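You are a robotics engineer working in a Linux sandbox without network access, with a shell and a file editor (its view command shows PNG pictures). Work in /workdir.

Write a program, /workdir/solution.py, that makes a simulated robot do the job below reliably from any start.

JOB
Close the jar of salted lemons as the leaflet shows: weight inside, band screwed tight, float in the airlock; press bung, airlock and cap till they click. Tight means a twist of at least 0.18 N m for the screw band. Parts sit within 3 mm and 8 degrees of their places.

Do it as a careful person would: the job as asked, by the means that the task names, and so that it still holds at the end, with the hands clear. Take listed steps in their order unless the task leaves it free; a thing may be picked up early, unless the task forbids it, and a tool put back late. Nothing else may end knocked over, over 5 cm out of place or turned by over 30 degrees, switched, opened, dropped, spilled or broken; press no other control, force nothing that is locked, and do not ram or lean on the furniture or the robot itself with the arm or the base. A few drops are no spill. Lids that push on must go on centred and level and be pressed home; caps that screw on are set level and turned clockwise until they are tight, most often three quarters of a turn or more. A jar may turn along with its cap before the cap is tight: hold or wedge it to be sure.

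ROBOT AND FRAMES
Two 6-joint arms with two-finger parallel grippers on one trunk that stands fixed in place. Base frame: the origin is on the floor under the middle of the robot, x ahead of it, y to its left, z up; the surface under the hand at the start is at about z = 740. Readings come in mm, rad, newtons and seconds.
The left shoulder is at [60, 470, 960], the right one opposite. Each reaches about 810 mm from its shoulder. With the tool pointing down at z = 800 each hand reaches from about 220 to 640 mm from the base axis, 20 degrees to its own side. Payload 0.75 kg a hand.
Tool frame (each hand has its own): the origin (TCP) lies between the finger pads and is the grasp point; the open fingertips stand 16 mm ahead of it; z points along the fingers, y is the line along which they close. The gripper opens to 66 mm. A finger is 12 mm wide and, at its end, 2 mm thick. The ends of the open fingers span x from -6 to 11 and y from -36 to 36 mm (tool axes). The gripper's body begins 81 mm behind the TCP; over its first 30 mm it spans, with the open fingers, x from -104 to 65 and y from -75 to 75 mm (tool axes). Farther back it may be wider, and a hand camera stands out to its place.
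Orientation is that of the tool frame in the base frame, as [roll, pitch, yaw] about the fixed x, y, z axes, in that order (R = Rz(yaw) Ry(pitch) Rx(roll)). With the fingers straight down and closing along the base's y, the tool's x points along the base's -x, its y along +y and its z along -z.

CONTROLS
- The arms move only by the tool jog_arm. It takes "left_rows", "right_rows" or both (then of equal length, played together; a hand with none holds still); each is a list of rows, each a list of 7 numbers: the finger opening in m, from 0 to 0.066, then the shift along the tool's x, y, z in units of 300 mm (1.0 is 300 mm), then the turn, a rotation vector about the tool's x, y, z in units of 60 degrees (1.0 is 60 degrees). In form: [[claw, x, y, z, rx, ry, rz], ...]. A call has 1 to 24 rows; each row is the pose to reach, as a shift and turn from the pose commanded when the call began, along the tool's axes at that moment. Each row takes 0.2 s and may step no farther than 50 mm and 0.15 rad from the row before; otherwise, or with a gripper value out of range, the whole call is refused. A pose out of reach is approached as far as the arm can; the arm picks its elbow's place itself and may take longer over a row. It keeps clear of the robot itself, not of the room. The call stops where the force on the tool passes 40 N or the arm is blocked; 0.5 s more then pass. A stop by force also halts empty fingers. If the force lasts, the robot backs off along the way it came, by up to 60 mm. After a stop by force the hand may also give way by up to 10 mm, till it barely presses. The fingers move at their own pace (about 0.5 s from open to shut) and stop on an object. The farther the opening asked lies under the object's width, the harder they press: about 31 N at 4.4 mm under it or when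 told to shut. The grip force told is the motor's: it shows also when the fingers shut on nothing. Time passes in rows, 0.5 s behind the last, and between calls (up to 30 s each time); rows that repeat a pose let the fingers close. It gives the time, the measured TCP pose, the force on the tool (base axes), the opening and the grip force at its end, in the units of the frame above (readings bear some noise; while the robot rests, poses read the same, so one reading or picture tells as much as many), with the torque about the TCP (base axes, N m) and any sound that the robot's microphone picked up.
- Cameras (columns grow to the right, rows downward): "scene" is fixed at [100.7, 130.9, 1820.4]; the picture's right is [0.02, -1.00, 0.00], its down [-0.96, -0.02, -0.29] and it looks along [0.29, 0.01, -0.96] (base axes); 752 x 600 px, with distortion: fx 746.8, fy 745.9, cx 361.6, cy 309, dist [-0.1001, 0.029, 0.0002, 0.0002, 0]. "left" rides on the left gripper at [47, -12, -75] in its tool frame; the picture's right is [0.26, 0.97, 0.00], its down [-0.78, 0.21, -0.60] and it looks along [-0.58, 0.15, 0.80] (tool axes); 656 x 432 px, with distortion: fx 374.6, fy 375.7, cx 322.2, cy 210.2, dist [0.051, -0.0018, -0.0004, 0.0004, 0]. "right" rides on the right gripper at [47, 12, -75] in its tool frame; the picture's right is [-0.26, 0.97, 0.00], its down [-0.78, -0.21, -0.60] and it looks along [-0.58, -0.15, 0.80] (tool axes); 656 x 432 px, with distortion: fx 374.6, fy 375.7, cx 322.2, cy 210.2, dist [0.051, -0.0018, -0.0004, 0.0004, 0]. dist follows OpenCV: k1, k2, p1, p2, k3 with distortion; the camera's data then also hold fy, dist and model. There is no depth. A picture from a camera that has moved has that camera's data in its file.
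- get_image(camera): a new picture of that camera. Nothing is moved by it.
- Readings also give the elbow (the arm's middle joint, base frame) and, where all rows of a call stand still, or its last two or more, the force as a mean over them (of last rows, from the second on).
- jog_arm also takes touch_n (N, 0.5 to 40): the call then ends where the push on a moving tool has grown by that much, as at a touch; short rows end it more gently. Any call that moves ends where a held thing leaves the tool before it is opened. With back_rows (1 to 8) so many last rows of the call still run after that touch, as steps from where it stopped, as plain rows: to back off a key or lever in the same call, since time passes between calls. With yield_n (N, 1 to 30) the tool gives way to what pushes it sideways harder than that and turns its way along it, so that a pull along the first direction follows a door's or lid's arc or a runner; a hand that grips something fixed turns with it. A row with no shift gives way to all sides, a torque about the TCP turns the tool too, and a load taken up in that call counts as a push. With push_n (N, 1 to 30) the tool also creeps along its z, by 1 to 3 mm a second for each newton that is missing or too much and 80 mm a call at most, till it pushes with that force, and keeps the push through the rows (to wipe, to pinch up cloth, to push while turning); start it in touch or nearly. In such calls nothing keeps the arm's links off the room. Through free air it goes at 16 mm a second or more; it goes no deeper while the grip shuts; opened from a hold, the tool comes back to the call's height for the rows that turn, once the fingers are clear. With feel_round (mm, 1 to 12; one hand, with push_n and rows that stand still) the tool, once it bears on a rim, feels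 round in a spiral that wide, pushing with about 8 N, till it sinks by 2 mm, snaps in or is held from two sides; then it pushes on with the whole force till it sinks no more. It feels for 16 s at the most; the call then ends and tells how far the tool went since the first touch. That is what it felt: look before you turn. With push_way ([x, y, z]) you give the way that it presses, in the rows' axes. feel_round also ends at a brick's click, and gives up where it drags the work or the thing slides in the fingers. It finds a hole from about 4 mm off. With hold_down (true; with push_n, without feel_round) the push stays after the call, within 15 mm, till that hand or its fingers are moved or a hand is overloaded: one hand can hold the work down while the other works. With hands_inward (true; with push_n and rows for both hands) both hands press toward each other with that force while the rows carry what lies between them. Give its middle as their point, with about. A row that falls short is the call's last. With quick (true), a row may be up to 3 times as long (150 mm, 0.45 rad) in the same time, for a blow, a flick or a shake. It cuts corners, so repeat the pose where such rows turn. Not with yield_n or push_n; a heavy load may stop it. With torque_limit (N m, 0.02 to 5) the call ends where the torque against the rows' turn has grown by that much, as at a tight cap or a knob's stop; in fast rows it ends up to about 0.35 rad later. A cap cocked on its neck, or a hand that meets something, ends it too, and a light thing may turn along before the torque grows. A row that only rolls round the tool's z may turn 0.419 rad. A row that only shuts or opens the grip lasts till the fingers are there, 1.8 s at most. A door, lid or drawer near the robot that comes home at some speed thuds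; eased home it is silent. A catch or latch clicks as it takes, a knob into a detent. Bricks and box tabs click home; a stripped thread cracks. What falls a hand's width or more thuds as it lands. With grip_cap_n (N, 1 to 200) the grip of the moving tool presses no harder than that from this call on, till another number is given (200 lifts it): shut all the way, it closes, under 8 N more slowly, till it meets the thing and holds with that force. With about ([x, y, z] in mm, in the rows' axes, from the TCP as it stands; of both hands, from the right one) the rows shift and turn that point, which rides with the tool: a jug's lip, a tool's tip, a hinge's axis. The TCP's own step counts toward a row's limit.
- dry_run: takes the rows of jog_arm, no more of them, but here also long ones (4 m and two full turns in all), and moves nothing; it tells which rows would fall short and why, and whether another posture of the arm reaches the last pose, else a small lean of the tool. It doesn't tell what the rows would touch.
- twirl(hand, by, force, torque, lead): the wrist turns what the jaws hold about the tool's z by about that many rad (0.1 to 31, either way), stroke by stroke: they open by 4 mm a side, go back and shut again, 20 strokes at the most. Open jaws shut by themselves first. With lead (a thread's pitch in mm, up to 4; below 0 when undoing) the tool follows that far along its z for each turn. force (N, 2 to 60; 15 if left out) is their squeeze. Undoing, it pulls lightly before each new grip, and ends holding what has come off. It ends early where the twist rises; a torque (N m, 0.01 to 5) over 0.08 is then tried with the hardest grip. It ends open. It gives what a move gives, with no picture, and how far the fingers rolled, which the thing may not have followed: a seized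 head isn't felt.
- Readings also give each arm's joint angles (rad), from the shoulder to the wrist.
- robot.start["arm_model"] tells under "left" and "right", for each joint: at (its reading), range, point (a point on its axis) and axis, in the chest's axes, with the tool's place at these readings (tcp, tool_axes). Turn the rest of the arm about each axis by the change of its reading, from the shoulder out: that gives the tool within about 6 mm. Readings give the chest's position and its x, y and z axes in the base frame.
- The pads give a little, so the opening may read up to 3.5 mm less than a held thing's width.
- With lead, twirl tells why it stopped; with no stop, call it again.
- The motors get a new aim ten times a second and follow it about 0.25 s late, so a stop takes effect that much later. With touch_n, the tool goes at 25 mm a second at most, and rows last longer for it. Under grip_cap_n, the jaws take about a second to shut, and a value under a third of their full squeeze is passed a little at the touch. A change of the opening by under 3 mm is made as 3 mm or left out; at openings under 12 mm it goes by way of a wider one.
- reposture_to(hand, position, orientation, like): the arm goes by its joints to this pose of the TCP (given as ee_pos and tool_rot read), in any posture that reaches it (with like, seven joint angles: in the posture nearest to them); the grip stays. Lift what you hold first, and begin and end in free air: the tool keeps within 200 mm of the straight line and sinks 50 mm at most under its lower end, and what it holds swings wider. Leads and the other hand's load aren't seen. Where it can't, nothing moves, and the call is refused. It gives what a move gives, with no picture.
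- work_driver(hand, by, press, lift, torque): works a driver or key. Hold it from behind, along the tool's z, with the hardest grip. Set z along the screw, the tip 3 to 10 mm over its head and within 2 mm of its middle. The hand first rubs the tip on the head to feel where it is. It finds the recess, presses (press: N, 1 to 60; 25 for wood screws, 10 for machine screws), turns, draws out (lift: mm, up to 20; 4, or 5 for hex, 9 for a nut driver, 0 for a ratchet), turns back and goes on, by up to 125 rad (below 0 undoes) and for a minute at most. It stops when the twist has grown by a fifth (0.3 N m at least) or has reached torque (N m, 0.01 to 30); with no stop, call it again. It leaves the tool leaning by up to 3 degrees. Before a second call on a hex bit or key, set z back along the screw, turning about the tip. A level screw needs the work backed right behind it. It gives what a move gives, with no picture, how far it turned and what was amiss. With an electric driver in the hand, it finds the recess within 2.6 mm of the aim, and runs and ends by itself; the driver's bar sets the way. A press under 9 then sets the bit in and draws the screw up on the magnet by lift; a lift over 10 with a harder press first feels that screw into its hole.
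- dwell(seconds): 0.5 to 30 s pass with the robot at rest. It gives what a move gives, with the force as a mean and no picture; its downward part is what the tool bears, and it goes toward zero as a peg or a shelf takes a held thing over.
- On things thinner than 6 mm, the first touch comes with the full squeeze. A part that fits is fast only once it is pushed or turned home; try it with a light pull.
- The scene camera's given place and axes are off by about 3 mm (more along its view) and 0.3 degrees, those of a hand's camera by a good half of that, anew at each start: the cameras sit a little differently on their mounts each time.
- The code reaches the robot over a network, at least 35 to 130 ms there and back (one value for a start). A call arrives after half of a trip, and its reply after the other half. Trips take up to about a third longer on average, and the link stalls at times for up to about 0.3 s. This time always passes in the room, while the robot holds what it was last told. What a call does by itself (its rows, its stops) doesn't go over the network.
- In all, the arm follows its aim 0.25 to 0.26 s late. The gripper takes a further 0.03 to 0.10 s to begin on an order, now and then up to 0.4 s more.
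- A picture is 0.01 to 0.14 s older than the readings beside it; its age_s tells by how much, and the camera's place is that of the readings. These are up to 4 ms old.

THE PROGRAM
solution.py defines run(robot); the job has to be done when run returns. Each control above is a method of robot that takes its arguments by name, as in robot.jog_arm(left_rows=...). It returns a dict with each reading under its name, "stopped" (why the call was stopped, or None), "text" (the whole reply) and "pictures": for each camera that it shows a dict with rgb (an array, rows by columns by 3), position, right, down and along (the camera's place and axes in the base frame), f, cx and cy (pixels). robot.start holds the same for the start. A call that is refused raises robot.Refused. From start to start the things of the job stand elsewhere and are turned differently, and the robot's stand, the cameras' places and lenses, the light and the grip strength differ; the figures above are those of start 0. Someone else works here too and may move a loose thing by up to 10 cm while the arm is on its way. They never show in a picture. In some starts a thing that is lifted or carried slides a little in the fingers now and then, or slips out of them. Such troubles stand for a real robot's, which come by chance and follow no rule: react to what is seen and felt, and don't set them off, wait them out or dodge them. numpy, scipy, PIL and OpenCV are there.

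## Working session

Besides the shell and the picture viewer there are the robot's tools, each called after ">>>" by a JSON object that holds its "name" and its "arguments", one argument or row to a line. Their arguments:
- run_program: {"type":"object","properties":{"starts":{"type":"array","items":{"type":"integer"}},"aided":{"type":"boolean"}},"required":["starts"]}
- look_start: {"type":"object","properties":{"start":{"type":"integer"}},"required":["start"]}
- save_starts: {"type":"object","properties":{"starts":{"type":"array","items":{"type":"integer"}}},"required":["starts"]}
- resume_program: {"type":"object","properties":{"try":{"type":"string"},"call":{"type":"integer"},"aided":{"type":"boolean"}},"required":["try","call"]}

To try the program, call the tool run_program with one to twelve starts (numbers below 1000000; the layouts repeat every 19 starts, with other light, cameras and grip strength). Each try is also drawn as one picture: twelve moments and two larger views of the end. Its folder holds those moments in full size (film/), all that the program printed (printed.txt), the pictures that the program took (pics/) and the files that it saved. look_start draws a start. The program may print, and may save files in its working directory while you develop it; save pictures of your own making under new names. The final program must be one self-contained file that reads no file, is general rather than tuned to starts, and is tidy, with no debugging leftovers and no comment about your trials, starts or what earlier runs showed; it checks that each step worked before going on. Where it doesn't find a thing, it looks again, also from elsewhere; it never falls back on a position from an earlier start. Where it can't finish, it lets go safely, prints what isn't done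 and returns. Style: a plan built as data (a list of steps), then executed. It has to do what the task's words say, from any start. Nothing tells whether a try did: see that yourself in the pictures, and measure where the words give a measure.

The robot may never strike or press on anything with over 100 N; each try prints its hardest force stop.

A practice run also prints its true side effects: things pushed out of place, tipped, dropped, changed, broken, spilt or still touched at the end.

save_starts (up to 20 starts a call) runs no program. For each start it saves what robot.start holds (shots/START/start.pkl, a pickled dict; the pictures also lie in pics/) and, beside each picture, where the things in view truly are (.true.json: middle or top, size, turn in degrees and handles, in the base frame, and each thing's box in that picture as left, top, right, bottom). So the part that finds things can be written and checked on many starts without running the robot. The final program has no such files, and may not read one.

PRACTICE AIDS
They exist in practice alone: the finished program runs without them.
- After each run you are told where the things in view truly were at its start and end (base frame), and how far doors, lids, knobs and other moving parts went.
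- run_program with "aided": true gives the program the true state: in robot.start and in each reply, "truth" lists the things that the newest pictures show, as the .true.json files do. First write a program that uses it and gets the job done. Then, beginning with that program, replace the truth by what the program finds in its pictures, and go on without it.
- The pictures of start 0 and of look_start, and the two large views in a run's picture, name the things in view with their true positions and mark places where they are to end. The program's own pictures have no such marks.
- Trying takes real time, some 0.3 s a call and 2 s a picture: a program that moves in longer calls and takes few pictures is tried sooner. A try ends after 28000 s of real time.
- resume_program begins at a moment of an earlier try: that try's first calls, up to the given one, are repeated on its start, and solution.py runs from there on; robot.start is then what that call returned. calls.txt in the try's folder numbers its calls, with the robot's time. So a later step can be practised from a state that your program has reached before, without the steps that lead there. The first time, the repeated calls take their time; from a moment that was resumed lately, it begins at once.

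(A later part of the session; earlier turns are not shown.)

```bash
cd /workdir/dev/src; cat 55_stock.py 60_room.py 70_motion.py 75_grasp.py
```

```text
# ---------------------------------------------------------------- finding parts

def on_the_table(shape, camera, pose):
    """The resting pose, in the base frame, that a sighting stands for."""
    middle, axis = np.split(carry_pose(camera, pose), 2)
    tilt = min(shape.rests, key=lambda rest: abs(rest - np.arccos(np.clip(axis[2], -1, 1))))
    rest, eye = shape.resting(0, 0, tilt, np.arctan2(axis[1], axis[0])), camera[:3, 3]
    rest[:3] = eye + (middle - eye) * (rest[2] - eye[2]) / min(middle[2] - eye[2], -1)
    return rest


def agree(world, shape, found, gate, least=0.04):
    """Places a part at the free spot that most of the (view, sightings) pairs bear out. True if there is one."""
    spots = [[(s, on_the_table(shape, world.camera(view)[0], s.pose)) for s in sightings if s.quality > FAINT]
             for view, sightings in found]
    best, most = None, least
    for sighting, pose in (pair for pairs in spots for pair in pairs):
        if gate < 20 and any(np.linalg.norm((at - pose)[:2]) < other.radius + 0.3 * shape.radius
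                             for other, at in world.parts(shape)):
            continue
        backers = []
        for (view, _), pairs in zip(found, spots):
            near = [s for s, other in pairs
                    if np.linalg.norm(other[:3] - pose[:3]) < gate and other[3:] @ pose[3:] > 0.9]
            backers += [(view, s) for s in near[:1]]
        support = sum((s.quality - FAINT) ** 2 for _, s in backers) + 0.1 * (sighting.quality - FAINT) ** 2
        if support > most:
            best, most = (pose, backers), support
    if best:
        world.place_on_table(shape, best[0])
        for view, sighting in best[1]:
            world.add(view, shape, sighting)
    return best is not None


def search(world, shape, view, tilts):
    """A calibrated view and the sightings of a part in it."""
    return view, view.picture.search(shape, world.camera(view)[0], 0.012, tilts, world.in_view(view, shape))


def calibrate(world, views):
    """Finds the standing parts in the first pictures and calibrates the arms on them."""
    found = {shape: [(view, view.picture.search(shape, world.camera(view)[0],
                                                0.01 if view.camera == "scene" else 0.06, [0.0]))
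                     for view in views] for shape in SHAPES if shape.rests[0] == 0}
    for gate in (70, 25, 12):
        for shape in found:
            world.remove(shape)
        for shape in found:
            agree(world, shape, found[shape], gate)
        world.solve([*(gate / 5 * np.array([8, 4, 2, 1, 1])), 4, 3, 3])


# ---------------------------------------------------------------- what is in the way

# The levels at which the outline has the colour, the turns tried (degrees), the least distance from
# the robot, the margin to add, and how far the front leans back over the whole height.
Furnishing = namedtuple("Furnishing", "colour levels length width height turns nearest margin slant")
FURNISHINGS = [Furnishing("warm", (0,), 420, 193, 267, range(-30, 31, 2), 480, 2, 130),  # leaflet
               Furnishing("wood", (28,), 124, 56, 28, range(-90, 90, 3), 250, 1, 0),  # drainer
               Furnishing("wood", (12, 60, 120), 48, 48, 182, (0,), 450, 10, 0)]  # salt mill
CELL = 3.0
GRID = np.dstack(np.meshgrid(np.arange(150, 900, CELL), np.arange(-600, 600, CELL), indexing="ij"))


def level_map(world, views, colour, height, blocks=()):
    """The mean of a colour on a level plane, over the views in which no block hides the cell."""
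    cells = np.dstack([GRID, np.full(GRID.shape[:2], TABLE + height)])
    total = count = 0
    for view in views:
        picture, camera = view.picture, world.camera(view)[0]
        points = carry(inverse(camera), cells)
        pixels = picture.project(points)
        shown = picture.sample(picture.uncovered, pixels / 4, cv2.BORDER_CONSTANT) * (points[..., 2] > 20)
        for planes in blocks:
            shown *= passes(camera[:3, 3], cells - camera[:3, 3], planes)
        total, count = total + shown * picture.sample(picture.colour(colour), pixels), count + shown
    return (total / np.maximum(count, 1.5)).astype(np.float32)


def block(place, width, length, height, margin=0.0, slant=0.0):
    """A block that stands on the table, as a convex solid."""
    normals = unit(np.array([(-1, 0, slant / height), (1, 0, 0), (0, 1, 0), (0, -1, 0), UP])) @ place[:3, :3].T
    points = np.array([(-width, 0, 0), (width, 0, 0), (0, length, 0), (0, -length, 0), (0, 0, 2 * height)]) / 2
    return np.c_[normals, (normals * carry(place, points)).sum(1) + margin]


def find_block(world, views, thing, blocks):
    """The block that a furnishing takes up, or None if it doesn't show."""
    tint = np.min([level_map(world, views, thing.colour, level, blocks) for level in thing.levels], axis=0)
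    span = int(np.hypot(thing.length, thing.width) / 2 / CELL) + 6
    around = np.dstack(np.mgrid[-span:span + 1, -span:span + 1]) * CELL
    most, place = 0.3, None
    for angle in np.radians(thing.turns):
        outside = (np.abs(around @ turn_z(angle)[:2, :2]) - [thing.width / 2, thing.length / 2]).max(2)
        rim = -outside * np.exp(-(outside / 7) ** 2)
        kernel = sum(sign * part / part.sum() for sign, part in ((1, ramp(rim)), (-1, ramp(-rim)), (0.3, outside < 0)))
        score = cv2.filter2D(tint, -1, kernel, borderType=cv2.BORDER_REPLICATE) * (GRID[..., 0] > thing.nearest)
        if score.max() > most:
            most, place = score.max(), frame(turn_z(angle), [*GRID.reshape(-1, 2)[score.argmax()], TABLE])
    if place is None:
        return None
    return block(place, thing.width, thing.length, thing.height, thing.margin, thing.slant)


class Room:
    """The table top and the furnishings on and beside it."""

    def __init__(self):
        self.blocks = [block(frame(origin=[0, 0, TABLE]), 360, 1400, 95)]  # the robot's own plate
        self.inland = np.zeros(GRID.shape[:2])  # distance from the table's edge

    def map_out(self, world, views):
        table = level_map(world, views, "table", 0)
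        on_top = cv2.morphologyEx((table > 0.3).astype(np.uint8), cv2.MORPH_CLOSE, np.ones((33, 33), np.uint8))
        self.inland = cv2.distanceTransform(np.pad(on_top, 1), cv2.DIST_L2, 3)[1:-1, 1:-1] * CELL
        middle = (np.abs(GRID[:, 0, 0] - 420) < 80)
        off_top = (np.median(on_top[middle], axis=0) < 0.5) & (GRID[0, :, 1] < -200)
        edge = GRID[0, off_top, 1].max(initial=-600)
        for thing in FURNISHINGS:
            planes = find_block(world, views, thing, self.blocks)
            if planes is not None:
                self.blocks.append(planes)
        self.blocks.append(block(frame(origin=[650, edge - 250, TABLE]), 400, 400, 255))  # the plant's table

    def distance(self, points, parts):
        """Distance of each point from the furnishings and from the parts, given as (shape, pose)."""
        distances = [(points @ planes[:, :3].T - planes[:, 3]).max(-1) for planes in self.blocks]
        for shape, pose in parts:
            along = (points - pose[:3]) @ pose[3:]
            off_axis = np.linalg.norm(points - pose[:3] - along[..., None] * pose[3:], axis=-1)
            for radius, low, high in shape.bulk:
                gaps = np.array([off_axis - radius, np.abs(along + (shape.height - low - high) / 2) - (high - low) / 2])
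                distances.append(np.linalg.norm(np.maximum(gaps, 0), axis=0) + np.minimum(gaps.max(0), 0))
        return np.min([np.full(len(points), 1000.0), *distances], axis=0)


# ---------------------------------------------------------------- moving

def hand_spheres(opening):
    """Rows (x, y, z, radius) that stand for a hand in its tool frame, the fingertips first."""
    rows = [(x, side * (opening / 2 + y), 16 - back, 0.5 + 0.1 * back)
            for back in (0, 7, 15, 25, 38, 52, 66) for side in (1, -1)
            for x in (8 + 0.19 * back, -2 - 0.34 * back) for y in (0.05 * back, 1.9 + 0.4 * back)]
    rows += [(x, y, -88, 18) for x in (-14, 14) for y in (-64, -32, 0, 32, 64)]
    rows += [(x, y, z, 20) for x, z in ((-92, -104), (-66, -104), (-92, -128), (53, -82)) for y in (-12, 12)]
    rows += [(0, 0, z, 42) for z in (-125, -160, -200)]
    return np.array(rows)


def clearance(room, parts, hand, q, world, opening, load=None):
    """The least gap between an arm, with the (shape, pose in the tool frame) that it holds, and all else."""
    tool, _, joints = chain(hand, q + world.offsets(hand))
    spheres = hand_spheres(opening)
    if load is not None:
        shape, pose = load
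        a = np.arange(10) * np.pi / 5
        rims = [np.c_[r * np.cos(a), r * np.sin(a), z - shape.height / 2 + 0 * a]
                for r, *ends in shape.bulk for z in ends]
        rims = carry(shape.facing(pose), np.vstack(rims))
        spheres = np.vstack([spheres, np.c_[rims, np.ones(len(rims))]])
    points = carry(world.base(hand), np.vstack([carry(tool, spheres[:, :3]), np.linspace(joints[2], joints[3], 6)]))
    radii = np.r_[spheres[:, 3], [42] * 6]
    over_table = (points[:, 2] - TABLE - radii) * np.where(radii < 3, 10, 1)
    return min((room.distance(points, parts) - radii).min(), over_table.min())


def strain(q):
    """How awkward a posture is; infinite if it's out of range."""
    margin = np.minimum(q - JOINT_LOW, JOINT_HIGH - q)
    if margin.min() < 0.1 or q[2] < 0.5:
        return np.inf
    return ((ramp(1 - margin / 0.45) ** 2).sum() + 3 * ramp((1 - q[2]) / 0.5) ** 2
            + 4 * ramp(1 - abs(q[4]) / 0.45) ** 2 + 0.15 * q[3] ** 2 + 0.05 * q[5] ** 2)


def clicks_in(reply):
    """The push fits that were heard to snap in, less those heard to pop out again."""
    heard = reply.get("text", "").partition("heard:")[2].partition("\n")[0]
    return heard.count("snap") + heard.count("click") - heard.count("pop")


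class Arm:
    """Moves an arm to true poses, allowing for the sag and the friction of its joints."""

    def __init__(self, robot, world, hand):
        self.robot, self.world, self.hand = robot, world, hand
        self.opening, self.clicks = OPEN, 0
        self.read(robot.start)
        self.aim = self.q

    def read(self, reply):
        self.q = read_joints(reply, self.hand)
        self.width = reply[self.hand + "_gripper_width"]
        self.reply = reply
        self.clicks += clicks_in(reply)
        if reply.get("stopped"):
            self.aim = self.q

    @property
    def tool(self):
        return self.world.tool(self.hand, self.q)

    def nearest(self, tool, q):
        """The posture for a tool pose that follows on from q, or None if that's out of range."""
        options = [q + wrap(option - q) for option in self.world.postures(self.hand, tool)]
        best = min(options, key=lambda option: np.abs(option - q).sum(), default=None)
        return best if options and (best > JOINT_LOW + 0.02).all() and (best < JOINT_HIGH - 0.02).all() else None

    def aims(self, path):
        """The joint commands that lead the arm through these postures."""
        before, aims = self.q, []
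        mean, half = joint_lag(self.hand, before)
        drag = np.clip(self.aim - before - mean, -1.5 * half, 1.5 * half)
        for q in path:
            mean, half = joint_lag(self.hand, q)
            drag = np.where(q - before > 0.0006, np.maximum(drag, 0.85 * half), drag)
            drag = np.where(q - before < -0.0006, np.minimum(drag, -0.85 * half), drag)
            aims.append(q + mean + drag)
            before = q
        return aims

    def play(self, aims, **options):
        """Sends joint commands as rows, with more rows in between where they lie far apart."""
        steps, last = [], self.aim
        for aim in aims:
            change = inverse(chain(self.hand, last)[0]) @ chain(self.hand, aim)[0]
            count = 1 + int(max(np.linalg.norm(change[:3, 3]) / 40, np.linalg.norm(turn_vector(change[:3, :3])) / 0.13))
            steps += list(np.linspace(last, aim, count + 1)[1:])
            last = aim
        for first in range(0, len(steps), 24):
            origin, rows = inverse(chain(self.hand, self.aim)[0]), []
            for self.aim in steps[first:first + 24]:
                change = origin @ chain(self.hand, self.aim)[0]
                rows.append([self.opening / 1000, *(change[:3, 3] / 300), *(turn_vector(change[:3, :3]) * 3 / np.pi)])
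            self.read(self.robot.jog_arm(**{self.hand + "_rows": np.array(rows).tolist()}, **options))
            if self.reply["stopped"]:
                break
            if "out of reach" in self.reply["text"]:
                self.aim = self.q + joint_lag(self.hand, self.q)[0]
                raise Setback("the arm falls short")
        return self.reply

    def path(self, goal, pace):
        """Postures along the straight way to a tool pose, at most pace mm apart."""
        start, q, path = self.tool, self.q, []
        shift, rotation = goal[:3, 3] - start[:3, 3], turn_vector(goal[:3, :3] @ start[:3, :3].T)
        count = 1 + int(max(np.linalg.norm(shift) / pace, np.linalg.norm(rotation) / 0.1))
        for share in np.linspace(0, 1, count + 1)[1:]:
            q = self.nearest(swing(share * rotation, start[:3, 3], share * shift) @ start, q)
            if q is None:
                raise Setback("the arm doesn't reach there")
            path.append(q)
        return path

    def miss(self, goal):
        return carry(self.tool, FINGERTIP) - carry(goal, FINGERTIP)

    def move(self, goal, pace=8.0):
        """Goes straight to a tool pose. Returns by how much it stays off."""
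        aims = self.aims(self.path(goal, pace))
        if self.play(aims + aims[-1:])["stopped"]:
            raise Setback(self.reply["stopped"])
        return self.miss(goal)

    def home_in(self, goal, tolerance):
        """Corrects until the fingertips are within the tolerance, mostly by the joints with little friction."""
        miss = self.move(goal)
        for _ in range(8):
            if np.hypot(*miss[:2]) > 3.5 or abs(miss[2]) > 2.5:
                miss = self.move(goal)
            elif np.hypot(*miss[:2]) > tolerance:
                j = jacobian(self.hand, self.q) * [1, 0, 0, 1, 1, 0]
                j = (j[:3] + np.cross(j[3:].T, self.tool[:3, :3] @ FINGERTIP).T)[:2]
                self.play(self.aims([self.q - j.T @ np.linalg.solve(j @ j.T + 40 ** 2 * np.eye(2), miss[:2])]) * 2)
                miss = self.miss(goal)

    def lower(self, goal):
        """Goes down to a tool pose, and asks for more if it stays short. Returns by how much it still does."""
        short = self.move(goal, 4)[2]
        if short > 1.5:
            self.move(raised(goal, -min(short, 3)), 4)
        return self.miss(goal)[2]

    def swing_to(self, q, splits=3):
        """Goes to a posture by the joints, in shorter legs if the robot refuses the whole way."""
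        aim = self.aims([q])[0]
        tool = chain(self.hand, aim)[0]
        try:
            reply = self.robot.reposture_to(
                hand=self.hand, position=tool[:3, 3].tolist(), like=np.insert(aim, 2, 0).tolist(),
                orientation=Rotation.from_matrix(tool[:3, :3]).as_euler("xyz").tolist())
        except self.robot.Refused as refusal:
            if not splits:
                raise Setback(f"the arm finds no way ({refusal})") from refusal
            for stop in ((self.q + q) / 2, q):
                self.swing_to(stop, splits - 1)
            return
        self.aim = aim
        self.read(reply)
        if reply["stopped"]:
            raise Setback(reply["stopped"])

    def grip(self, opening, **options):
        if opening != self.opening:
            self.opening = opening
            self.play([self.aim] * 3, **options)

    def give(self, q, force, point):
        """The extra joint commands that make a point of the hand push with this force."""
        lever = point - self.world.tool(self.hand, q)[:3, 3]
        return jacobian(self.hand, q).T @ np.r_[force, np.cross(lever, force)] / 1000 / STIFFNESS

    def press(self, goal, force, point):
        """Pushes a point straight down, with a force that would be left if the tool reached the goal."""
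        q = self.nearest(goal, self.q)
        aim = q + joint_lag(self.hand, q)[0] + self.give(q, -force * UP, point)
        return self.play([*np.linspace(self.aim, aim, 7)[1:], aim])


# ---------------------------------------------------------------- choosing a grasp

PINCH = np.array([3.0, 0.0, 12.0])  # the point of the tool frame that lies on a held part's axis
BLOCKED = 10.0  # the cost of a stance in which the arm would touch something

# A part is this wide between the fingers, whose tips stay above the floor (a height over its foot).
# The leans are angles between the fingers and its axis, in degrees. At the best lean the camera has
# a good view of the part and its seat. Some grips can't seat the part.
Grip = namedtuple("Grip", "width floor leans best force seats", defaults=[None, 200, True])
FROM_ABOVE = tuple(range(-48, 49, 8))
FROM_THE_SIDE = (-60, -70, -80, -90)
FROM_ANYWHERE = (60, 75, 90, 105, 120, 128, 136, -60, -75, -90, -105, -120, -128, -136)

Stance = namedtuple("Stance", "cost hand grip lean heading q opening")


def in_fingers(shape, grip, lean):
    """The pose, in the tool frame, of a part that is held with this grip and lean."""
    axis = tool_axes(0, lean)[2]
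    return np.r_[PINCH + axis * (shape.height / 2 - grip.floor - 6 - 3 * abs(np.sin(lean))), axis]


def holding(held, pose, heading):
    """The tool frame, turned to a heading about the part's axis, that brings a held part to a pose."""
    def own(part, side):
        side = unit(side - part[3:] * (part[3:] @ side))
        return frame(np.c_[np.cross(side, part[3:]), side, part[3:]], part[:3])

    across = np.array([0.0, 1.0, 0.0])
    place = own(pose, np.cross(UP, pose[3:]) if abs(pose[5]) < 0.9 else across)
    return place @ frame(turn_z(heading)) @ inverse(own(held, across))


def grasp(shape, pose, stance):
    return holding(in_fingers(shape, stance.grip, stance.lean), pose, stance.heading)


def best_stance(world, room, parts, hand, grip, held, pose, rise):
    """The best way for a hand to have a held part in a pose and rise by that much, or None."""
    options, lean = [], np.arctan2(-held[3], -held[5])
    for heading in np.arange(36) * np.pi / 18:
        tool = holding(held, pose, heading)
        if tool[2, 2] < 0.1:
            for pair in zip(world.postures(hand, tool), world.postures(hand, raised(tool, rise))):
                if np.abs(pair[1] - pair[0]).max() < 0.6:
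                    options += [(max(map(strain, pair)) + extra, heading, pair, min(grip.width + spare, OPEN))
                                for spare, extra in ((16, 0.0), (9, 1.0))]
    best = None
    for cost, heading, pair, opening in sorted(options, key=lambda option: option[0]):
        if cost >= (best.cost if best else BLOCKED):
            break
        gap = min(clearance(room, parts, hand, q, world, opening) for q in pair)
        cost += 3 * max(0, 1 - gap / 12) ** 2 + BLOCKED * (gap < 0)
        if best is None or cost < best.cost:
            best = Stance(cost, hand, grip, lean, heading, pair[0], opening)
    return best


def effort(stance):
    """A stance's cost, and more the farther it is from the best lean."""
    return stance.cost + (0 if stance.grip.best is None else ((np.degrees(stance.lean) - stance.grip.best) / 30) ** 2)


def best_transfer(takes, puts):
    """Of two lists of stances, the best pair with the same hold on the part: (cost, take, put)."""
    pairs = [(effort(take) + put.cost, take, put) for take in takes for put in puts if take[1:4] == put[1:4]]
    return min(pairs, key=lambda pair: pair[0], default=(np.inf, None, None))
```

```bash
cd /workdir/dev/src; cat 80_work.py 83_hands.py
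```

```text
# ---------------------------------------------------------------- looking and moving about

# Tool poses for the left hand, mirrored for the right: x, y, z, heading and lean.
PARK = (270, 440, 1040, -0.3, 0.0)
LOOKOUTS = [(350, 330, 980, 0.0, -0.1), (320, 120, 980, 0.0, -0.1), (300, 200, 970, -0.9, 0.1),
            (500, 260, 990, -1.8, 0.0)]

Load = namedtuple("Load", "shape pose arm stance uses", defaults=[0])  # the pose is in the tool frame


class Workplace:
    """The robot at the table: what it knows, how it looks and how it gets about."""

    def __init__(self, robot):
        self.robot = robot
        self.world = World(robot.start)
        self.arms = {hand: Arm(robot, self.world, hand) for hand in SIDE}
        self.room = Room()
        self.load = None
        self.clicks = 0  # heard while the arms rest

    def view(self, camera, data):
        if camera == "scene":
            return View(camera, None, Picture(data))
        arm = self.arms[camera]
        return View(camera, arm.q, Picture(data, self.world.mount(camera), arm.width))

    def look(self, camera):
        reply = self.robot.get_image(camera=camera)
        self.clicks += clicks_in(reply)
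        return self.view(camera, reply["pictures"][camera])

    def carried(self, arm):
        """The shape that an arm carries and its pose in the tool frame, or None."""
        return self.load[:2] if self.load and self.load.arm is arm else None

    def others(self, view, shape):
        """What may hide a part in a view."""
        others = self.world.in_view(view, shape)
        if self.carried(self.arms.get(view.camera)):
            others.append((self.load.shape, carry_pose(inverse(view.picture.mount), self.load.pose)))
        return others

    def in_sight(self, view, shape):
        """The share of a part's outline that should show in a view."""
        pose = self.world.predict(view, shape)[0]
        return view.picture.outline(shape, pose, self.others(view, shape))[4] if pose[2] > 40 else 0.0

    def measure(self, view, shape, doubts):
        """Measures a part within one of these doubts of where it's believed to be. Returns the sighting."""
        if self.in_sight(view, shape) < 0.2:
            return None
        pose, covariance = self.world.predict(view, shape)
        sighting = view.picture.recognise(shape, [(pose, 2 * covariance + doubt) for doubt in doubts],
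                                          self.others(view, shape))
        if sighting:
            self.world.add(view, shape, sighting)
        return sighting

    def inspect(self, arm, shapes, slack=1.0):
        """Measures parts from where a hand is. Returns the view and the parts that it shows."""
        view, seen = self.look(arm.hand), []
        self.world.unsettle([arm.hand], np.repeat([0.001, 0.0, 0.3, 0.0], [6, 3, 3, 6]))
        for shape in shapes:
            if self.measure(view, shape, [spread(0.5 if seen else slack, 0.02)]):
                seen.append(shape)
                self.world.solve((6, 3))
        self.world.learn()
        return view, seen

    def lookout(self, hand, place, rise=0):
        x, y, z, heading, lean = place
        tool = frame(tool_axes(heading * SIDE[hand], lean), [x, y * SIDE[hand], z + rise])
        return min(self.world.postures(hand, tool), key=lambda q: abs(q[3]))

    def survey(self):
        """Finds the parts and the furnishings, and calibrates the arms."""
        for hand, arm in self.arms.items():
            arm.swing_to(self.lookout(hand, PARK))
        views = [self.look("scene")]
        for hand, arm in self.arms.items():
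            for place in LOOKOUTS:
                arm.swing_to(self.lookout(hand, place))
                views.append(self.look(hand))
            arm.swing_to(self.lookout(hand, PARK))
        self.take_stock(views)

    def take_stock(self, views):
        world = self.world
        calibrate(world, views)
        for shape in SHAPES:
            if shape not in world.placed:
                agree(world, shape, [search(world, shape, view, shape.rests[:1]) for view in views], 12)
                world.solve()
        world.sightings = []
        for view, shape in product(views, world.placed):
            self.measure(view, shape, [spread(1.5, 0.02)])
        world.learn()
        self.room.map_out(world, views)

    def search_from(self, arm, q, shape):
        self.take_turn(arm.hand).grip(OPEN)
        self.travel(arm, q)
        return search(self.world, shape, self.look(arm.hand), shape.rests)

    def outlooks(self, spot):
        """Two arms and postures from which a hand's camera has a spot in full view, from different sides."""
        options = []
        for arm, heading, lean in product(self.arms.values(), np.arange(8) * np.pi / 4, (-0.6, -0.3, 0, 0.3, 0.6)):
            axes = tool_axes(heading, lean)
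            for q in self.world.postures(arm.hand, frame(axes, spot - axes @ [-30, 0, 110])):
                if strain(q) < 4 and self.gap(arm, q) > 20:
                    options.append((strain(q) + lean ** 2, heading, arm, q))
        options.sort(key=lambda option: option[0])
        others = [option for option in options if np.cos(option[1] - options[0][1]) < 0.5]
        return [option[2:] for option in options[:1] + others[:1]]

    def seek(self, shape):
        """Searches the table for a part from more and more places, and goes close to what looks like it."""
        world = self.world
        arms = sorted(self.arms.values(), key=lambda arm: -SIDE[arm.hand] * world.pose(shape)[1])
        places = [(arm, self.lookout(arm.hand, place, 25)) for arm, place in product(arms, LOOKOUTS)
                  if not self.carried(arm)]
        for arm in arms:
            self.park(arm)
        found = [search(world, shape, self.look("scene"), shape.rests)]
        while True:
            if agree(world, shape, found, 12, 0.04 if places else 0.01):
                if shape is JAR:
                    break
                spot = world.pose(shape)[:3].copy()
                world.remove(shape)
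                if agree(world, shape, [self.search_from(*outlook, shape) for outlook in self.outlooks(spot)], 12):
                    break
                found = [(view, [s for s in sightings if np.linalg.norm(
                    on_the_table(shape, world.camera(view)[0], s.pose)[:3] - spot) > 25]) for view, sightings in found]
            elif places:
                found.append(self.search_from(*places.pop(0), shape))
            else:
                raise Lost(f"the {shape.name} isn't to be seen")
        world.learn()

    def gap(self, arm, q):
        return clearance(self.room, self.world.parts(), arm.hand, q, self.world, arm.width, self.carried(arm))

    def above(self, arm, q, height):
        """A posture this much higher, drawn towards the shoulder if need be."""
        tool = self.world.tool(arm.hand, q)
        for inward in (0.0, 0.1, 0.2, 0.3):
            shift = height * UP + inward * (shoulder(arm.hand) - tool[:3, 3]) * [1, 1, 0]
            higher = arm.nearest(frame(origin=shift) @ tool, q)
            if higher is not None and strain(higher) < np.inf and np.abs(higher - q).max() < 1.5:
                return higher
        return q

    def travel(self, arm, goal):
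        """Goes to a posture by the shortest of some clear ways. They lead above all parts, in case one was moved."""
        top = max([TABLE + JAR.height] + [pose[2] + shape.height / 2 for shape, pose in self.world.parts()])

        def lifted(q, extra):
            height = extra + max(0, top + 45 - self.world.tool(arm.hand, q)[2, 3])
            return [self.above(arm, q, height)] if height > 10 else []

        def worst(a, b):
            """The least gap on a leg; at its own ends the way needn't be any clearer than they are."""
            stops = np.linspace(a, b, 4 + int(np.abs(b - a) @ [30, 30, 25, 12, 12, 8]))
            return min(self.gap(arm, q) + sum(excuse * ramp(1 - np.linalg.norm(q - end) / 0.3) for end, excuse in ends)
                       for q in stops)

        if goal is None:
            raise Setback("the arm doesn't reach there")
        if self.gap(arm, arm.q) < 25:
            arm.move(self.world.tool(arm.hand, max((self.above(arm, arm.q, height) for height in range(0, 100, 20)),
                                                   key=lambda q: min(self.gap(arm, q), 25))))
        ends, best = [(q, max(0, 25 - self.gap(arm, q))) for q in (arm.q, goal)], (-np.inf,)
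        for first, second in sorted(product((0, 50, 100, 160), repeat=2), key=sum):
            way = lifted(arm.q, first) + lifted(goal, second) + [goal]
            least = min(worst(a, b) for a, b in zip([arm.q] + way, way))
            if least > best[0]:
                best = least, way
            if least > 20:
                break
        for q in best[1]:
            arm.swing_to(q)
        return best[0]

    def park(self, arm):
        q = self.lookout(arm.hand, PARK)
        if np.abs(q - arm.q).max() > 0.1:
            self.travel(arm, q)

    def take_turn(self, hand):
        """Gets the other arm out of the way and gives this one."""
        for arm in self.arms.values():
            if arm.hand != hand:
                self.park(arm)
        return self.arms[hand]

    def vantages(self, arm, tool, q, shapes, slant):
        """Postures near a tool pose from which the hand's camera sees these parts well, from different sides.

        The view should be about as slanting as given.
        """
        view = self.view(arm.hand, self.robot.start["pictures"][arm.hand])
        spot = self.world.pose(shapes[0])[:3] * [1, 1, 0] + max(self.world.pose(shapes[0])[2], TABLE + 130) * UP
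        options, used = [], []
        for shift in product((-80, -40, 0, 40, 80), (-80, -40, 0, 40, 80), (0, 30)):
            for nod, spin in [(0, 0), (0.3, 0), (0.6, 0), (-0.3, 0), (0, 1.3), (0, -1.3), (0, 2.6), (0, -2.6)]:
                pose = frame(origin=shift) @ tool @ frame(turn_y(nod) @ turn_z(spin))
                ray = unit(carry(pose, view.picture.mount[:3, 3]) - spot)
                options.append((np.linalg.norm(shift) / 150 + 2 * abs(nod) + 0.5 * abs(spin)
                                + ((np.arccos(ray[2]) - slant) / 0.4) ** 2, ray, pose))
        for _ in range(3):
            least, best = np.inf, None
            for cost, ray, pose in sorted(options, key=lambda option: option[0]):
                cost += sum(30 * ramp(ray @ other - 0.9) for other in used)
                near = arm.nearest(pose, q) if cost < least else None
                if near is not None and strain(near) < 6:
                    cost -= np.log(np.mean([self.in_sight(view._replace(q=near), shape) for shape in shapes]) + 0.01)
                    if cost < least and self.gap(arm, near) > 12:
                        least, best = cost, (ray, near)
            if best:
                used.append(best[0])
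                yield best[1]


# ---------------------------------------------------------------- taking parts and setting them down

def rough(width, floor, force=200):
    """The grip that takes up a part that has fallen over."""
    return Grip(width, floor, FROM_ANYWHERE, 0, force, seats=False)


GRIPS = {WEIGHT: [Grip(14, 9.5, FROM_ABOVE, -8), rough(40, -4.5)],
         LID: [Grip(25, 8.5, FROM_ABOVE, -8), rough(51.5, -2.0)],
         BAND: [Grip(58.5, 2.0, FROM_ABOVE, -8), rough(58.5, -1.0)],
         BUNG: [Grip(23, 9.5, FROM_ABOVE, 12, force=6), rough(23, 4.0, 6)],
         CUP: [Grip(32, 22.0, FROM_THE_SIDE), Grip(32, 32.0, FROM_THE_SIDE), Grip(8, -2.2, (115, -115), seats=False)],
         FLOAT: [Grip(18, 22.0, FROM_ABOVE, 12), rough(18, 7.0)],
         CAP: [Grip(38.7, 1.0, FROM_ABOVE, 8), rough(38.7, -4.0)]}


class Hands(Workplace):
    """Handling of loose parts."""

    def stances(self, shape, pose, grips, rise, left_out=(), hands=SIDE):
        parts = self.world.parts(shape, *left_out)
        found = [best_stance(self.world, self.room, parts, hand, grip, in_fingers(shape, grip, np.radians(lean)),
                             pose, rise) for hand, grip in product(hands, grips) for lean in grip.leans]
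        return [stance for stance in found if stance]

    def stances_as_held(self, pose, rise, left_out=()):
        """The stance, if there is one, that brings the load to a pose with the hold that it has."""
        _, held, arm, taken, _ = self.load
        stance = best_stance(self.world, self.room, self.world.parts(*left_out), arm.hand, taken.grip, held, pose, rise)
        return [stance] if stance else []

    def confirm(self, arm, shape, company, fixed):
        """Measures a part from close by, or the company that it's fixed to. Forgets its place if it isn't there."""
        world = self.world
        view, seen = self.inspect(arm, company, 2.0)
        if fixed and seen:
            return
        pose = world.pose(shape).copy()
        sighting = self.measure(view, shape, [spread(2, 0.02), spread(5, 0.13)])
        if not sighting:
            world.remove(shape)
            raise Setback(f"the {shape.name} isn't where it was")
        world.unsettle([shape], [2, 2, 0, 0.1, 0.1, 0] if abs(pose[5]) < 0.9 else [2, 2, 0, 0, 0, 0])
        world.learn()

    def take_hold(self, shape, stance, company=(), fixed=False):
        """Looks at a part from close by and closes the fingers on it. Returns the load that it makes."""
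        arm, world = self.take_turn(stance.hand), self.world

        def goal():
            return grasp(shape, world.pose(shape), stance)

        pose = world.pose(shape)
        rise = pose[2] + shape.depth(np.arccos(np.clip(-pose[5], -1, 1))) + 12 - carry(goal(), FINGERTIP)[2]
        arm.grip(stance.opening)
        self.travel(arm, arm.nearest(raised(goal(), rise + 10), stance.q))
        for height in (rise, rise - 4):
            arm.move(raised(goal(), height))
            self.confirm(arm, shape, company, fixed)
        arm.home_in(raised(goal(), rise - 7), 1.2)
        arm.move(raised(goal(), 4))
        if arm.lower(goal()) > 3:
            raise Setback("the fingers are in touch with something")
        pose = carry_pose(inverse(arm.tool), world.pose(shape)) * [1, 0, 1, 1, 0, 1]
        arm.grip(0.0, grip_cap_n=stance.grip.force)
        load = Load(shape, np.r_[pose[:3], unit(pose[3:])], arm, stance)
        if not self.holds(load):
            raise Setback(f"the fingers didn't get the {shape.name}")
        return load

    @staticmethod
    def holds(load):
        return 0.6 * load.stance.grip.width - 1 < load.arm.width < load.stance.grip.width + 2

    def pick(self, shape, stance, company=()):
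        self.load = self.take_hold(shape, stance, company)
        self.world.remove(shape)
        arm = self.load.arm
        arm.move(raised(arm.tool, 35))
        self.measure_load(self.look(arm.hand))

    def measure_load(self, view):
        """Measures how the load sits in the fingers, where it may have slid or swung."""
        shape, pose, arm, stance, _ = self.load
        if not self.holds(self.load):
            raise Setback(f"the {shape.name} has slipped out")
        to_camera = inverse(view.picture.mount)
        shape = shape.squashed(to_camera[:3, 1], min(1.0, (arm.width + 2) / stance.grip.width))
        both = np.kron(np.eye(2), to_camera[:3, :3])
        sighting = view.picture.recognise(shape, [
            (carry_pose(to_camera, pose), both @ np.diag(np.square([shift, 0.7, shift, tilt, 0.03, tilt])) @ both.T)
            for shift, tilt in ((1.5, 0.08), (4, 0.2))])
        if sighting:
            self.load = self.load._replace(pose=carry_pose(view.picture.mount, sighting.pose))

    def holding_at(self, stance, pose):
        return holding(self.load.pose, pose, stance.heading)

    def let_go(self, load, rise):
        arm = load.arm
        arm.move(arm.tool)
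        arm.grip(min(OPEN, max(12.0, load.stance.grip.width + 8)))
        self.load = None
        arm.move(raised(arm.tool, rise))

    def free_spots(self, shape):
        """Some places on the table with room round them and within easy reach, the best first."""
        cells = GRID[::5, ::5].reshape(-1, 2)
        room = self.room.distance(np.c_[cells, np.full(len(cells), TABLE + 10)], self.world.parts(shape))
        room = np.minimum(room, self.room.inland[::5, ::5].ravel() - 20) - shape.size
        score = np.where(room > 10, np.minimum(room, 45) - 0.1 * np.linalg.norm(cells - [400, 0], axis=1), -np.inf)
        for _ in range(10):
            if score.max() > -np.inf:
                spot = cells[score.argmax()]
                score[np.linalg.norm(cells - spot, axis=1) < 50] = -np.inf
                yield spot

    def set_down(self, onward=lambda pose: 0.0):
        """Sets the load on the table, where the cost of taking it onward is low, or else so that it falls upright."""
        shape, arm, best = self.load.shape, self.load.arm, (np.inf,)
        for tilt, spot in product([*shape.rests, 0.5, 0.8, 1.1, 1.3], list(self.free_spots(shape))):
            if best[0] < (4 if tilt in shape.rests else 7 + tilt):
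                break
            poses = [shape.resting(*spot, tilt, heading)
                     for heading in np.arange(8 if np.sin(tilt) > 0.1 else 1) * np.pi / 4]
            options = [(stance.cost, stance, pose) for pose in poses for stance in self.stances_as_held(pose, 40)]
            cost, stance, pose = min(options, key=lambda option: option[0], default=(np.inf, None, None))
            if cost < min(best[0], BLOCKED):
                cost += min(onward(pose), BLOCKED + tilt) if tilt in shape.rests else 5 + tilt
                best = min(best, (cost, stance, pose, tilt), key=lambda option: option[0])
        if best[0] == np.inf:
            raise Setback(f"there's no room for the {shape.name}")
        _, stance, pose, tilt = best
        self.travel(arm, arm.nearest(raised(self.holding_at(stance, pose), 30), stance.q))
        self.measure_load(self.look(arm.hand))
        arm.move(raised(self.holding_at(stance, pose), 6))
        arm.move(self.holding_at(stance, pose), 2)
        self.world.place(shape, carry_pose(arm.tool, self.load.pose), [3, 3, 1, 0.05, 0.05, 0.05])
        self.let_go(self.load, 30)
        if tilt not in shape.rests:
            self.world.remove(shape)
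```

```bash
cd /workdir/dev/src; cat 85_job.py
```

```text
# ---------------------------------------------------------------- the job

Step = namedtuple("Step", "action shape")
PLAN = [Step("place", WEIGHT), Step("place", LID), Step("place", BAND), Step("screw", BAND),
        Step("place", BUNG), Step("press", BUNG), Step("place", CUP), Step("press", CUP),
        Step("place", FLOAT), Step("place", CAP), Step("press", CAP)]
ATTEMPTS = 8

# Heights of a part's foot over the table: where it can first touch on its way down, where the fingers
# leave it, where it then rests, and where it ends.
Seat = namedtuple("Seat", "onto entry leave rest home")
SEATS = {WEIGHT: Seat(JAR, 134.0, 114.0, 105.3, 105.3),
         LID: Seat(JAR, 134.0, 128.2, 129.0, 129.0),
         BAND: Seat(JAR, 136.5, 128.0, 128.3, 122.4),
         BUNG: Seat(LID, 148.2, 140.2, 140.2, 139.0),
         CUP: Seat(BUNG, 158.8, 145.0, 145.0, 143.5),
         FLOAT: Seat(CUP, 205.3, 184.5, 170.0, 170.0),
         CAP: Seat(CUP, 205.3, 200.3, 197.5, 196.0)}
SPANS = {BUNG: 12.0, CAP: 20.0}  # between the fingertips that press on top
LOOSE = (WEIGHT, FLOAT)  # these have play in their seats, and drop the last bit
PUSH_FITS = {BUNG: 34, CUP: 30, CAP: 22}  # each with the hardest push that it gets
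PLUGS = (BUNG, CUP)  # these are pushed in while they are still held straight
SLEEVES = (BAND,)  # these go over a rim with little to spare
PITCH, THREAD = 5.0, 10.0  # of the band's thread, and about how far it turns
TWIST = 0.27  # N m beyond the arm's friction at which the band counts as tight


class Job(Hands):
    """The steps of the plan. The stack holds the parts on the jar, with the height of each one's foot."""

    def __init__(self, robot):
        super().__init__(robot)
        self.stack = {JAR: 0.0}
        self.done, self.attempts = set(), Counter()
        self.tried = []  # the holds that have been used: part, hand and lean
        self.turned = 0.0
        self.friction = 0.3  # N m that the arm reads while the band turns freely

    def seat(self, shape, height):
        """The pose of a part on its way into its seat, with its foot at this height."""
        return np.r_[self.world.pose(SEATS[shape].onto)[:2], TABLE + height + shape.height / 2, UP]

    def pin(self, shape, height):
        """Notes that a part sits on the jar."""
        self.stack[shape] = height
        play = 3.0 if shape in LOOSE else 1.0
        self.world.place(shape, self.seat(shape, height), play * np.repeat([0.5, 0.005], 3), SEATS[shape].onto)

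    def unpin(self, shape):
        self.stack.pop(shape, None)
        self.done.discard(Step("place", shape))

    def landmarks(self, *left_out):
        """The parts of the stack that can be seen, the plainest first."""
        shapes = (BAND, CUP, LID, JAR, BUNG) if LID in self.stack else (JAR, WEIGHT)
        return [shape for shape in shapes if shape in self.stack and shape not in left_out]

    def jostle(self):
        """Allows for the jar having been pushed a little."""
        self.world.unsettle(list(self.stack), [1.5, 1.5, 0, 0, 0, 0])

    def find_jar(self):
        if any(shape not in self.world.placed for shape in self.stack):
            for shape in self.stack:
                self.world.remove(shape)
            self.seek(JAR)
            for shape, height in list(self.stack.items())[1:]:
                self.pin(shape, height)

    def check_jar(self, arm, tool, q):
        """Measures the jar from near a tool pose, and forgets its place if it isn't there."""
        for posture in self.vantages(arm, tool, q, self.landmarks()[:2], 0.45):
            self.travel(arm, posture)
            for _ in range(2):
                arm.move(raised(arm.tool, -3))
                if not self.inspect(arm, self.landmarks(), 2.0)[1]:
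                    break
            else:
                return
        self.world.remove(JAR)
        raise Setback("the jar isn't where it was")

    # ------------------------------------------------------------ placing

    def fetch(self, shape):
        """Picks up a part, by way of a better place if need be. Returns the stance for seating it."""
        seat = SEATS[shape]
        target, rise = self.seat(shape, seat.leave), seat.entry - seat.leave + 35
        grips = [grip for grip in GRIPS[shape] if grip.seats]
        puts = self.stances(shape, target, grips, rise, self.stack)

        def onward(pose):
            return best_transfer(self.stances(shape, pose, grips, 40), puts)[0]

        def repeats(take):
            return sum((part, hand) == (shape, take.hand) and abs(lean - take.lean) < 0.2
                       for part, hand, lean in self.tried)

        for _ in range(5):
            if self.load:
                for put in self.stances_as_held(target, rise, self.stack):
                    if put.cost < BLOCKED and put.grip.seats and self.load.uses < 2:
                        self.load = self.load._replace(uses=self.load.uses + 1)
                        return put
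                self.set_down(onward)
            if shape not in self.world.placed:
                self.seek(shape)
            pose = self.world.pose(shape)
            beneath = self.landmarks() if pose[2] > TABLE + 80 else []
            takes = [take._replace(cost=take.cost + repeats(take))
                     for take in self.stances(shape, pose, GRIPS[shape], 40, beneath and self.stack)]
            cost, take, _ = best_transfer(takes, puts)
            if not takes:
                self.world.remove(shape)
                raise Setback(f"the {shape.name} is out of reach")
            take = take if cost < BLOCKED else min(takes, key=lambda option: (option.cost > BLOCKED, effort(option)))
            self.tried.append((shape, take.hand, take.lean))
            self.pick(shape, take, beneath)
        raise Setback(f"no hold on the {shape.name} suits its seat")

    def insert(self, shape, put):
        """Brings the load over its seat and lowers it in, trying again a little aside if it lands on the rim.

        A sleeve is hooked over the near side of the rim first, and then levelled.
        """
        arm, seat = self.load.arm, SEATS[shape]
        inward = unit((shoulder(arm.hand) - self.world.pose(JAR)[:3]) * [1, 1, 0])
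        across = np.cross(UP, inward)

        def goal(height, shift=0.0, tilt=0.0):
            pose = self.seat(shape, height)
            return swing(tilt * across, shape.point(pose, 0), shift) @ self.holding_at(put, pose)

        def come_close():
            arm.move(goal(seat.entry + 20))
            arm.move(goal(seat.entry + 8))
            view, seen = self.inspect(arm, self.landmarks())
            self.measure_load(view)
            return seen

        self.take_turn(arm.hand)
        for attempt, offset in enumerate([(0, 0), (0, 0), (1.2, 0), (-0.6, 1), (-0.6, -1), (0, 0)]):
            if not attempt or not come_close():
                self.check_jar(arm, goal(seat.entry + 30), put.q)
                self.travel(arm, arm.nearest(goal(seat.entry + 30), put.q))
                come_close()
            aside = offset @ np.array([inward, across])
            if shape in SLEEVES:
                hook = 3 / shape.radius
                arm.home_in(goal(seat.entry + 5, aside + 2.2 * inward, hook), 0.7)
                arm.move(goal(seat.entry - 0.5, aside + 2.2 * inward, hook), 3)
                arm.move(goal(seat.entry - 2.5, aside - inward, 0.8 * hook), 1.5)
                arm.lower(goal(seat.entry - 6, aside - 0.5 * inward))
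            else:
                arm.home_in(goal(seat.entry + 3, aside), 0.7)
                arm.lower(goal(max(seat.entry - 6, seat.leave), aside))
            self.measure_load(self.look(arm.hand))
            pose = carry_pose(arm.tool, self.load.pose)
            if shape.point(pose, 0)[2] + shape.radius * np.hypot(*pose[3:5]) / 2 < TABLE + seat.entry - 2.5:
                if shape in LOOSE:
                    arm.home_in(goal(seat.leave), 0.8)
                elif seat.leave < seat.entry - 6:
                    arm.lower(goal(seat.leave))
                if arm.miss(goal(seat.leave))[2] < 6:
                    return
            self.jostle()
        arm.move(goal(seat.entry + 20))
        self.set_down()
        self.world.remove(shape)
        raise Setback(f"the {shape.name} doesn't go in")

    def check_seat(self, arm, shape, low, high):
        """Checks that a part sits centred and level on the jar, with its foot between two heights."""
        world, askew = self.world, None
        self.jostle()
        self.pin(shape, (low + high) / 2)
        arm.grip(OPEN)
        for posture in self.vantages(arm, arm.tool, arm.q, [shape], 0.55 if shape is WEIGHT else 0.7):
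            self.travel(arm, posture)
            view = self.inspect(arm, self.landmarks(shape), 2.0)[0]
            sighting = self.measure(view, shape, [spread(2, 0.05), spread(6, 0.15)])
            if not sighting:
                continue
            pose = carry_pose(world.camera(view)[0], sighting.pose)
            height, aside = pose[2] - TABLE - shape.height / 2, np.linalg.norm((pose - world.pose(JAR))[:2])
            play = 2 if shape in LOOSE else 1
            if aside < 3 * play and pose[5] > np.cos(np.radians(8 * play)) and low - 6 < height < high + 2 + play:
                self.pin(shape, np.clip(height, low, high))
                world.add(view, shape, sighting)
                world.learn()
                return height, aside, np.degrees(np.arccos(pose[5]))
            askew = pose
            self.pin(shape, (low + high) / 2)
        self.unpin(shape)
        if askew is None:
            world.remove(shape)
            raise Setback(f"the {shape.name} isn't on the jar")
        world.place(shape, askew, [1, 1, 1, 0.03, 0.03, 0.03], JAR)
        raise Setback(f"the {shape.name} sits askew")

    def place(self, shape):
        """Puts a part in its seat."""
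        seat = SEATS[shape]
        try:
            put = self.fetch(shape)
        except Lost:
            # It may have slipped out of the fingers right over its seat.
            outlooks = self.outlooks(self.seat(shape, seat.rest)[:3])
            if not outlooks:
                raise
            arm, q = outlooks[0]
            self.travel(self.take_turn(arm.hand), q)
        else:
            arm = self.load.arm
            self.insert(shape, put)
            if shape in PLUGS:
                self.push(arm, shape, self.seat(shape, seat.home)[:3], min(PUSH_FITS[shape], 2 * put.grip.force))
            self.let_go(self.load, 30)
        self.check_seat(arm, shape, seat.home if shape in PUSH_FITS else seat.rest, seat.rest)

    # ------------------------------------------------------------ pressing

    def clicked(self, shape):
        """Whether this push fit and those under it have clicked, and none has popped out again."""
        return self.clicks + sum(arm.clicks for arm in self.arms.values()) > list(PUSH_FITS).index(shape)

    def push(self, arm, fit, point, most):
        """Presses down on a point harder and harder until a push fit clicks."""
        for force in np.arange(most, 7, -4)[::-1]:
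            if self.clicked(fit) or arm.press(arm.tool, force, point)["stopped"]:
                break

    def stance_on_jar(self, shape, grips):
        stances = self.stances(shape, self.world.pose(shape), grips, 30, self.stack)
        if not stances:
            raise Setback(f"the {shape.name} is out of reach")
        return min(stances, key=effort)

    def press_by_cup(self, fit):
        """Holds the cup by its sides and presses it down, which takes the bung home too. Returns the arm."""
        load = self.take_hold(CUP, self.stance_on_jar(CUP, GRIPS[CUP][:1]), self.landmarks(), fixed=True)
        self.push(load.arm, fit, self.world.pose(CUP)[:3], PUSH_FITS[BUNG])
        self.let_go(load, 45)
        return load.arm

    def press_on_top(self, shape):
        """Presses on the top of a part with the fingertips. Returns the arm."""
        stance = self.stance_on_jar(shape, [Grip(SPANS[shape], shape.height, FROM_ABOVE, 0)])
        arm = self.take_turn(stance.hand)
        axes, corner = tool_axes(stance.heading, stance.lean), FINGERTIP + [5 * np.sign(stance.lean), 0, 0]

        def goal(height):
            return frame(axes, shape.point(self.world.pose(shape), shape.height + height) - axes @ corner)

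        arm.grip(OPEN)
        self.check_jar(arm, goal(25), stance.q)
        self.travel(arm, arm.nearest(goal(30), stance.q))
        arm.grip(SPANS[shape])
        arm.move(goal(15))
        arm.home_in(goal(4), 1.0)
        arm.move(goal(-1), 2)
        self.push(arm, shape, carry(arm.tool, corner), PUSH_FITS[shape])
        arm.move(raised(arm.tool, 25))
        return arm

    def press(self, fit):
        """Presses until a push fit has clicked. With the cap on, the missing click may be that of a lower fit."""
        top = [shape for shape in PUSH_FITS if shape in self.stack][-1]
        if top is CUP or (top is CAP and self.attempts[Step("press", fit)] % 2 == 0):
            arm = self.press_by_cup(top)
        else:
            arm = self.press_on_top(top)
        self.check_seat(arm, top, SEATS[top].home, SEATS[top].rest)
        if not self.clicked(fit):
            raise Setback(f"the {fit.name} hasn't clicked")

    # ------------------------------------------------------------ screwing

    def turning_range(self, arm, tool, q, pivot, way):
        """How far a hand can go round the upright through the pivot, to 0.1 rad, and the posture there."""
        parts = self.world.parts(*self.stack)
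        for count in range(70):
            tool = swing(0.1 * way * UP, pivot) @ tool
            pair = [arm.nearest(raised(tool, height), q) for height in (0, 35)]
            if (any(ahead is None or strain(ahead) > 4 for ahead in pair) or np.abs(pair[0] - q).max() > 0.3
                    or clearance(self.room, parts, arm.hand, pair[0], self.world, OPEN) < 8):
                break
            q = pair[0]
        return 0.1 * count, q

    def turning_stance(self, shape):
        """The stance from which a hand can best turn a part on the jar clockwise."""
        pose, options = self.world.pose(shape), []
        for stance in self.stances(shape, pose, GRIPS[shape], 35, self.stack):
            arm, tool = self.arms[stance.hand], grasp(shape, pose, stance)
            (back, q), (ahead, _) = (self.turning_range(arm, tool, stance.q, pose[:3], way) for way in (1, -1))
            options.append(stance._replace(cost=stance.cost + (stance.lean / 0.5) ** 2 + 2 / (back + ahead + 0.01),
                                           heading=stance.heading + back, q=q))
        if not options:
            raise Setback(f"the {shape.name} is out of reach")
        return min(options, key=lambda option: option.cost)

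    def twist(self, arm, pivot):
        """Turns clockwise bit by bit, pressing the jar down so that it stays, until the twist rises or the arm ends.

        Returns the angle and the greatest torque that was read.
        """
        start, path, torques = arm.tool, [arm.q], [0.0]
        for angle in np.arange(0.1, self.turning_range(arm, start, arm.q, pivot, -1)[0] + 0.05, 0.1):
            path.append(arm.nearest(swing(-angle * UP, pivot, -angle * PITCH / 2 / np.pi * UP) @ start, path[-1]))
            if path[-1] is None:
                path.pop()
                break
        push = np.clip(10 + 2 * (self.turned - THREAD - 1), 10, 18)
        aims = [aim + arm.give(q, -push * UP, pivot) for aim, q in zip(arm.aims(path), path)]
        arm.play(aims[:1] * 2)
        for first in range(1, len(aims), 2):
            reply = arm.play(aims[first:first + 2])
            torques.append(reply[arm.hand + "_torque"][2])
            drift = carry(arm.tool @ inverse(start), pivot) - pivot
            if reply["stopped"] or torques[-1] > self.friction + TWIST or np.hypot(*drift[:2]) > 5:
                break
        change = arm.tool[:3, :3] @ start[:3, :3].T
        return (0.3 - np.arctan2(change[1, 0], change[0, 0])) % (2 * np.pi) - 0.3, max(torques)

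    def screw(self, shape):
        """Turns the band stroke by stroke until it is down and has twice withstood the twist."""
        seat, stance, withstood = SEATS[shape], self.turning_stance(shape), 0
        while withstood < 2:
            if self.turned > 2.5 * THREAD:
                raise Setback(f"the {shape.name} doesn't get tight")
            load = self.take_hold(shape, stance, [LID])
            angle, torque = self.twist(load.arm, self.world.pose(shape)[:3])
            if torque > self.friction + TWIST:
                withstood = withstood + 1 if angle < 0.5 else 1
            else:
                withstood = 0
                self.friction = min(self.friction, torque) if angle > 0.8 else self.friction
            self.turned += max(angle, 0.2)
            self.jostle()
            self.pin(shape, max(seat.home, self.stack[shape] - angle * PITCH / 2 / np.pi))
            self.let_go(load, 25)
        self.check_seat(load.arm, shape, seat.home, seat.home)

    # ------------------------------------------------------------ working through the plan

    def recover(self):
        """Opens the hands that carry nothing and lifts both clear."""
        if self.load and not self.holds(self.load):
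            self.load = None
        for arm in self.arms.values():
            if not self.carried(arm) and arm.opening == 0:
                arm.aim = arm.q + joint_lag(arm.hand, arm.q)[0]
                arm.grip(min(OPEN, arm.width + 12))
            if arm.tool[2, 3] < TABLE + 260:
                arm.move(self.world.tool(arm.hand, self.above(arm, arm.q, 70)))

    def work(self):
        """Carries out the first step that isn't done, until none is left."""
        self.survey()
        while self.undone():
            step = self.undone()[0]
            self.attempts[step] += 1
            try:
                if self.attempts[step] > 1:
                    self.recover()
                self.find_jar()
                getattr(self, step.action)(step.shape)
                self.done.add(step)
            except (Setback, self.robot.Refused) as setback:
                print(f"{step.action} the {step.shape.name}: {setback}")
                if self.attempts[step] >= ATTEMPTS:
                    raise

    def undone(self):
        return [step for step in PLAN
                if not (self.clicked(step.shape) if step.action == "press" else step in self.done)]

    def withdraw(self):
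        """Sets down what is still held and takes the hands clear."""
        for _ in range(ATTEMPTS):
            try:
                self.recover()
                if self.load:
                    self.set_down()
                for arm in self.arms.values():
                    self.park(arm)
                return
            except (Setback, self.robot.Refused) as setback:
                print(f"withdraw: {setback}")


def run(robot):
    job = Job(robot)
    try:
        job.work()
    except Exception as failure:  # whatever went wrong, the hands have to let go and get clear
        print(f"Giving up: {failure!r}")
    job.withdraw()
    for step in job.undone():
        print(f"Not done: {step.action} the {step.shape.name}")
```

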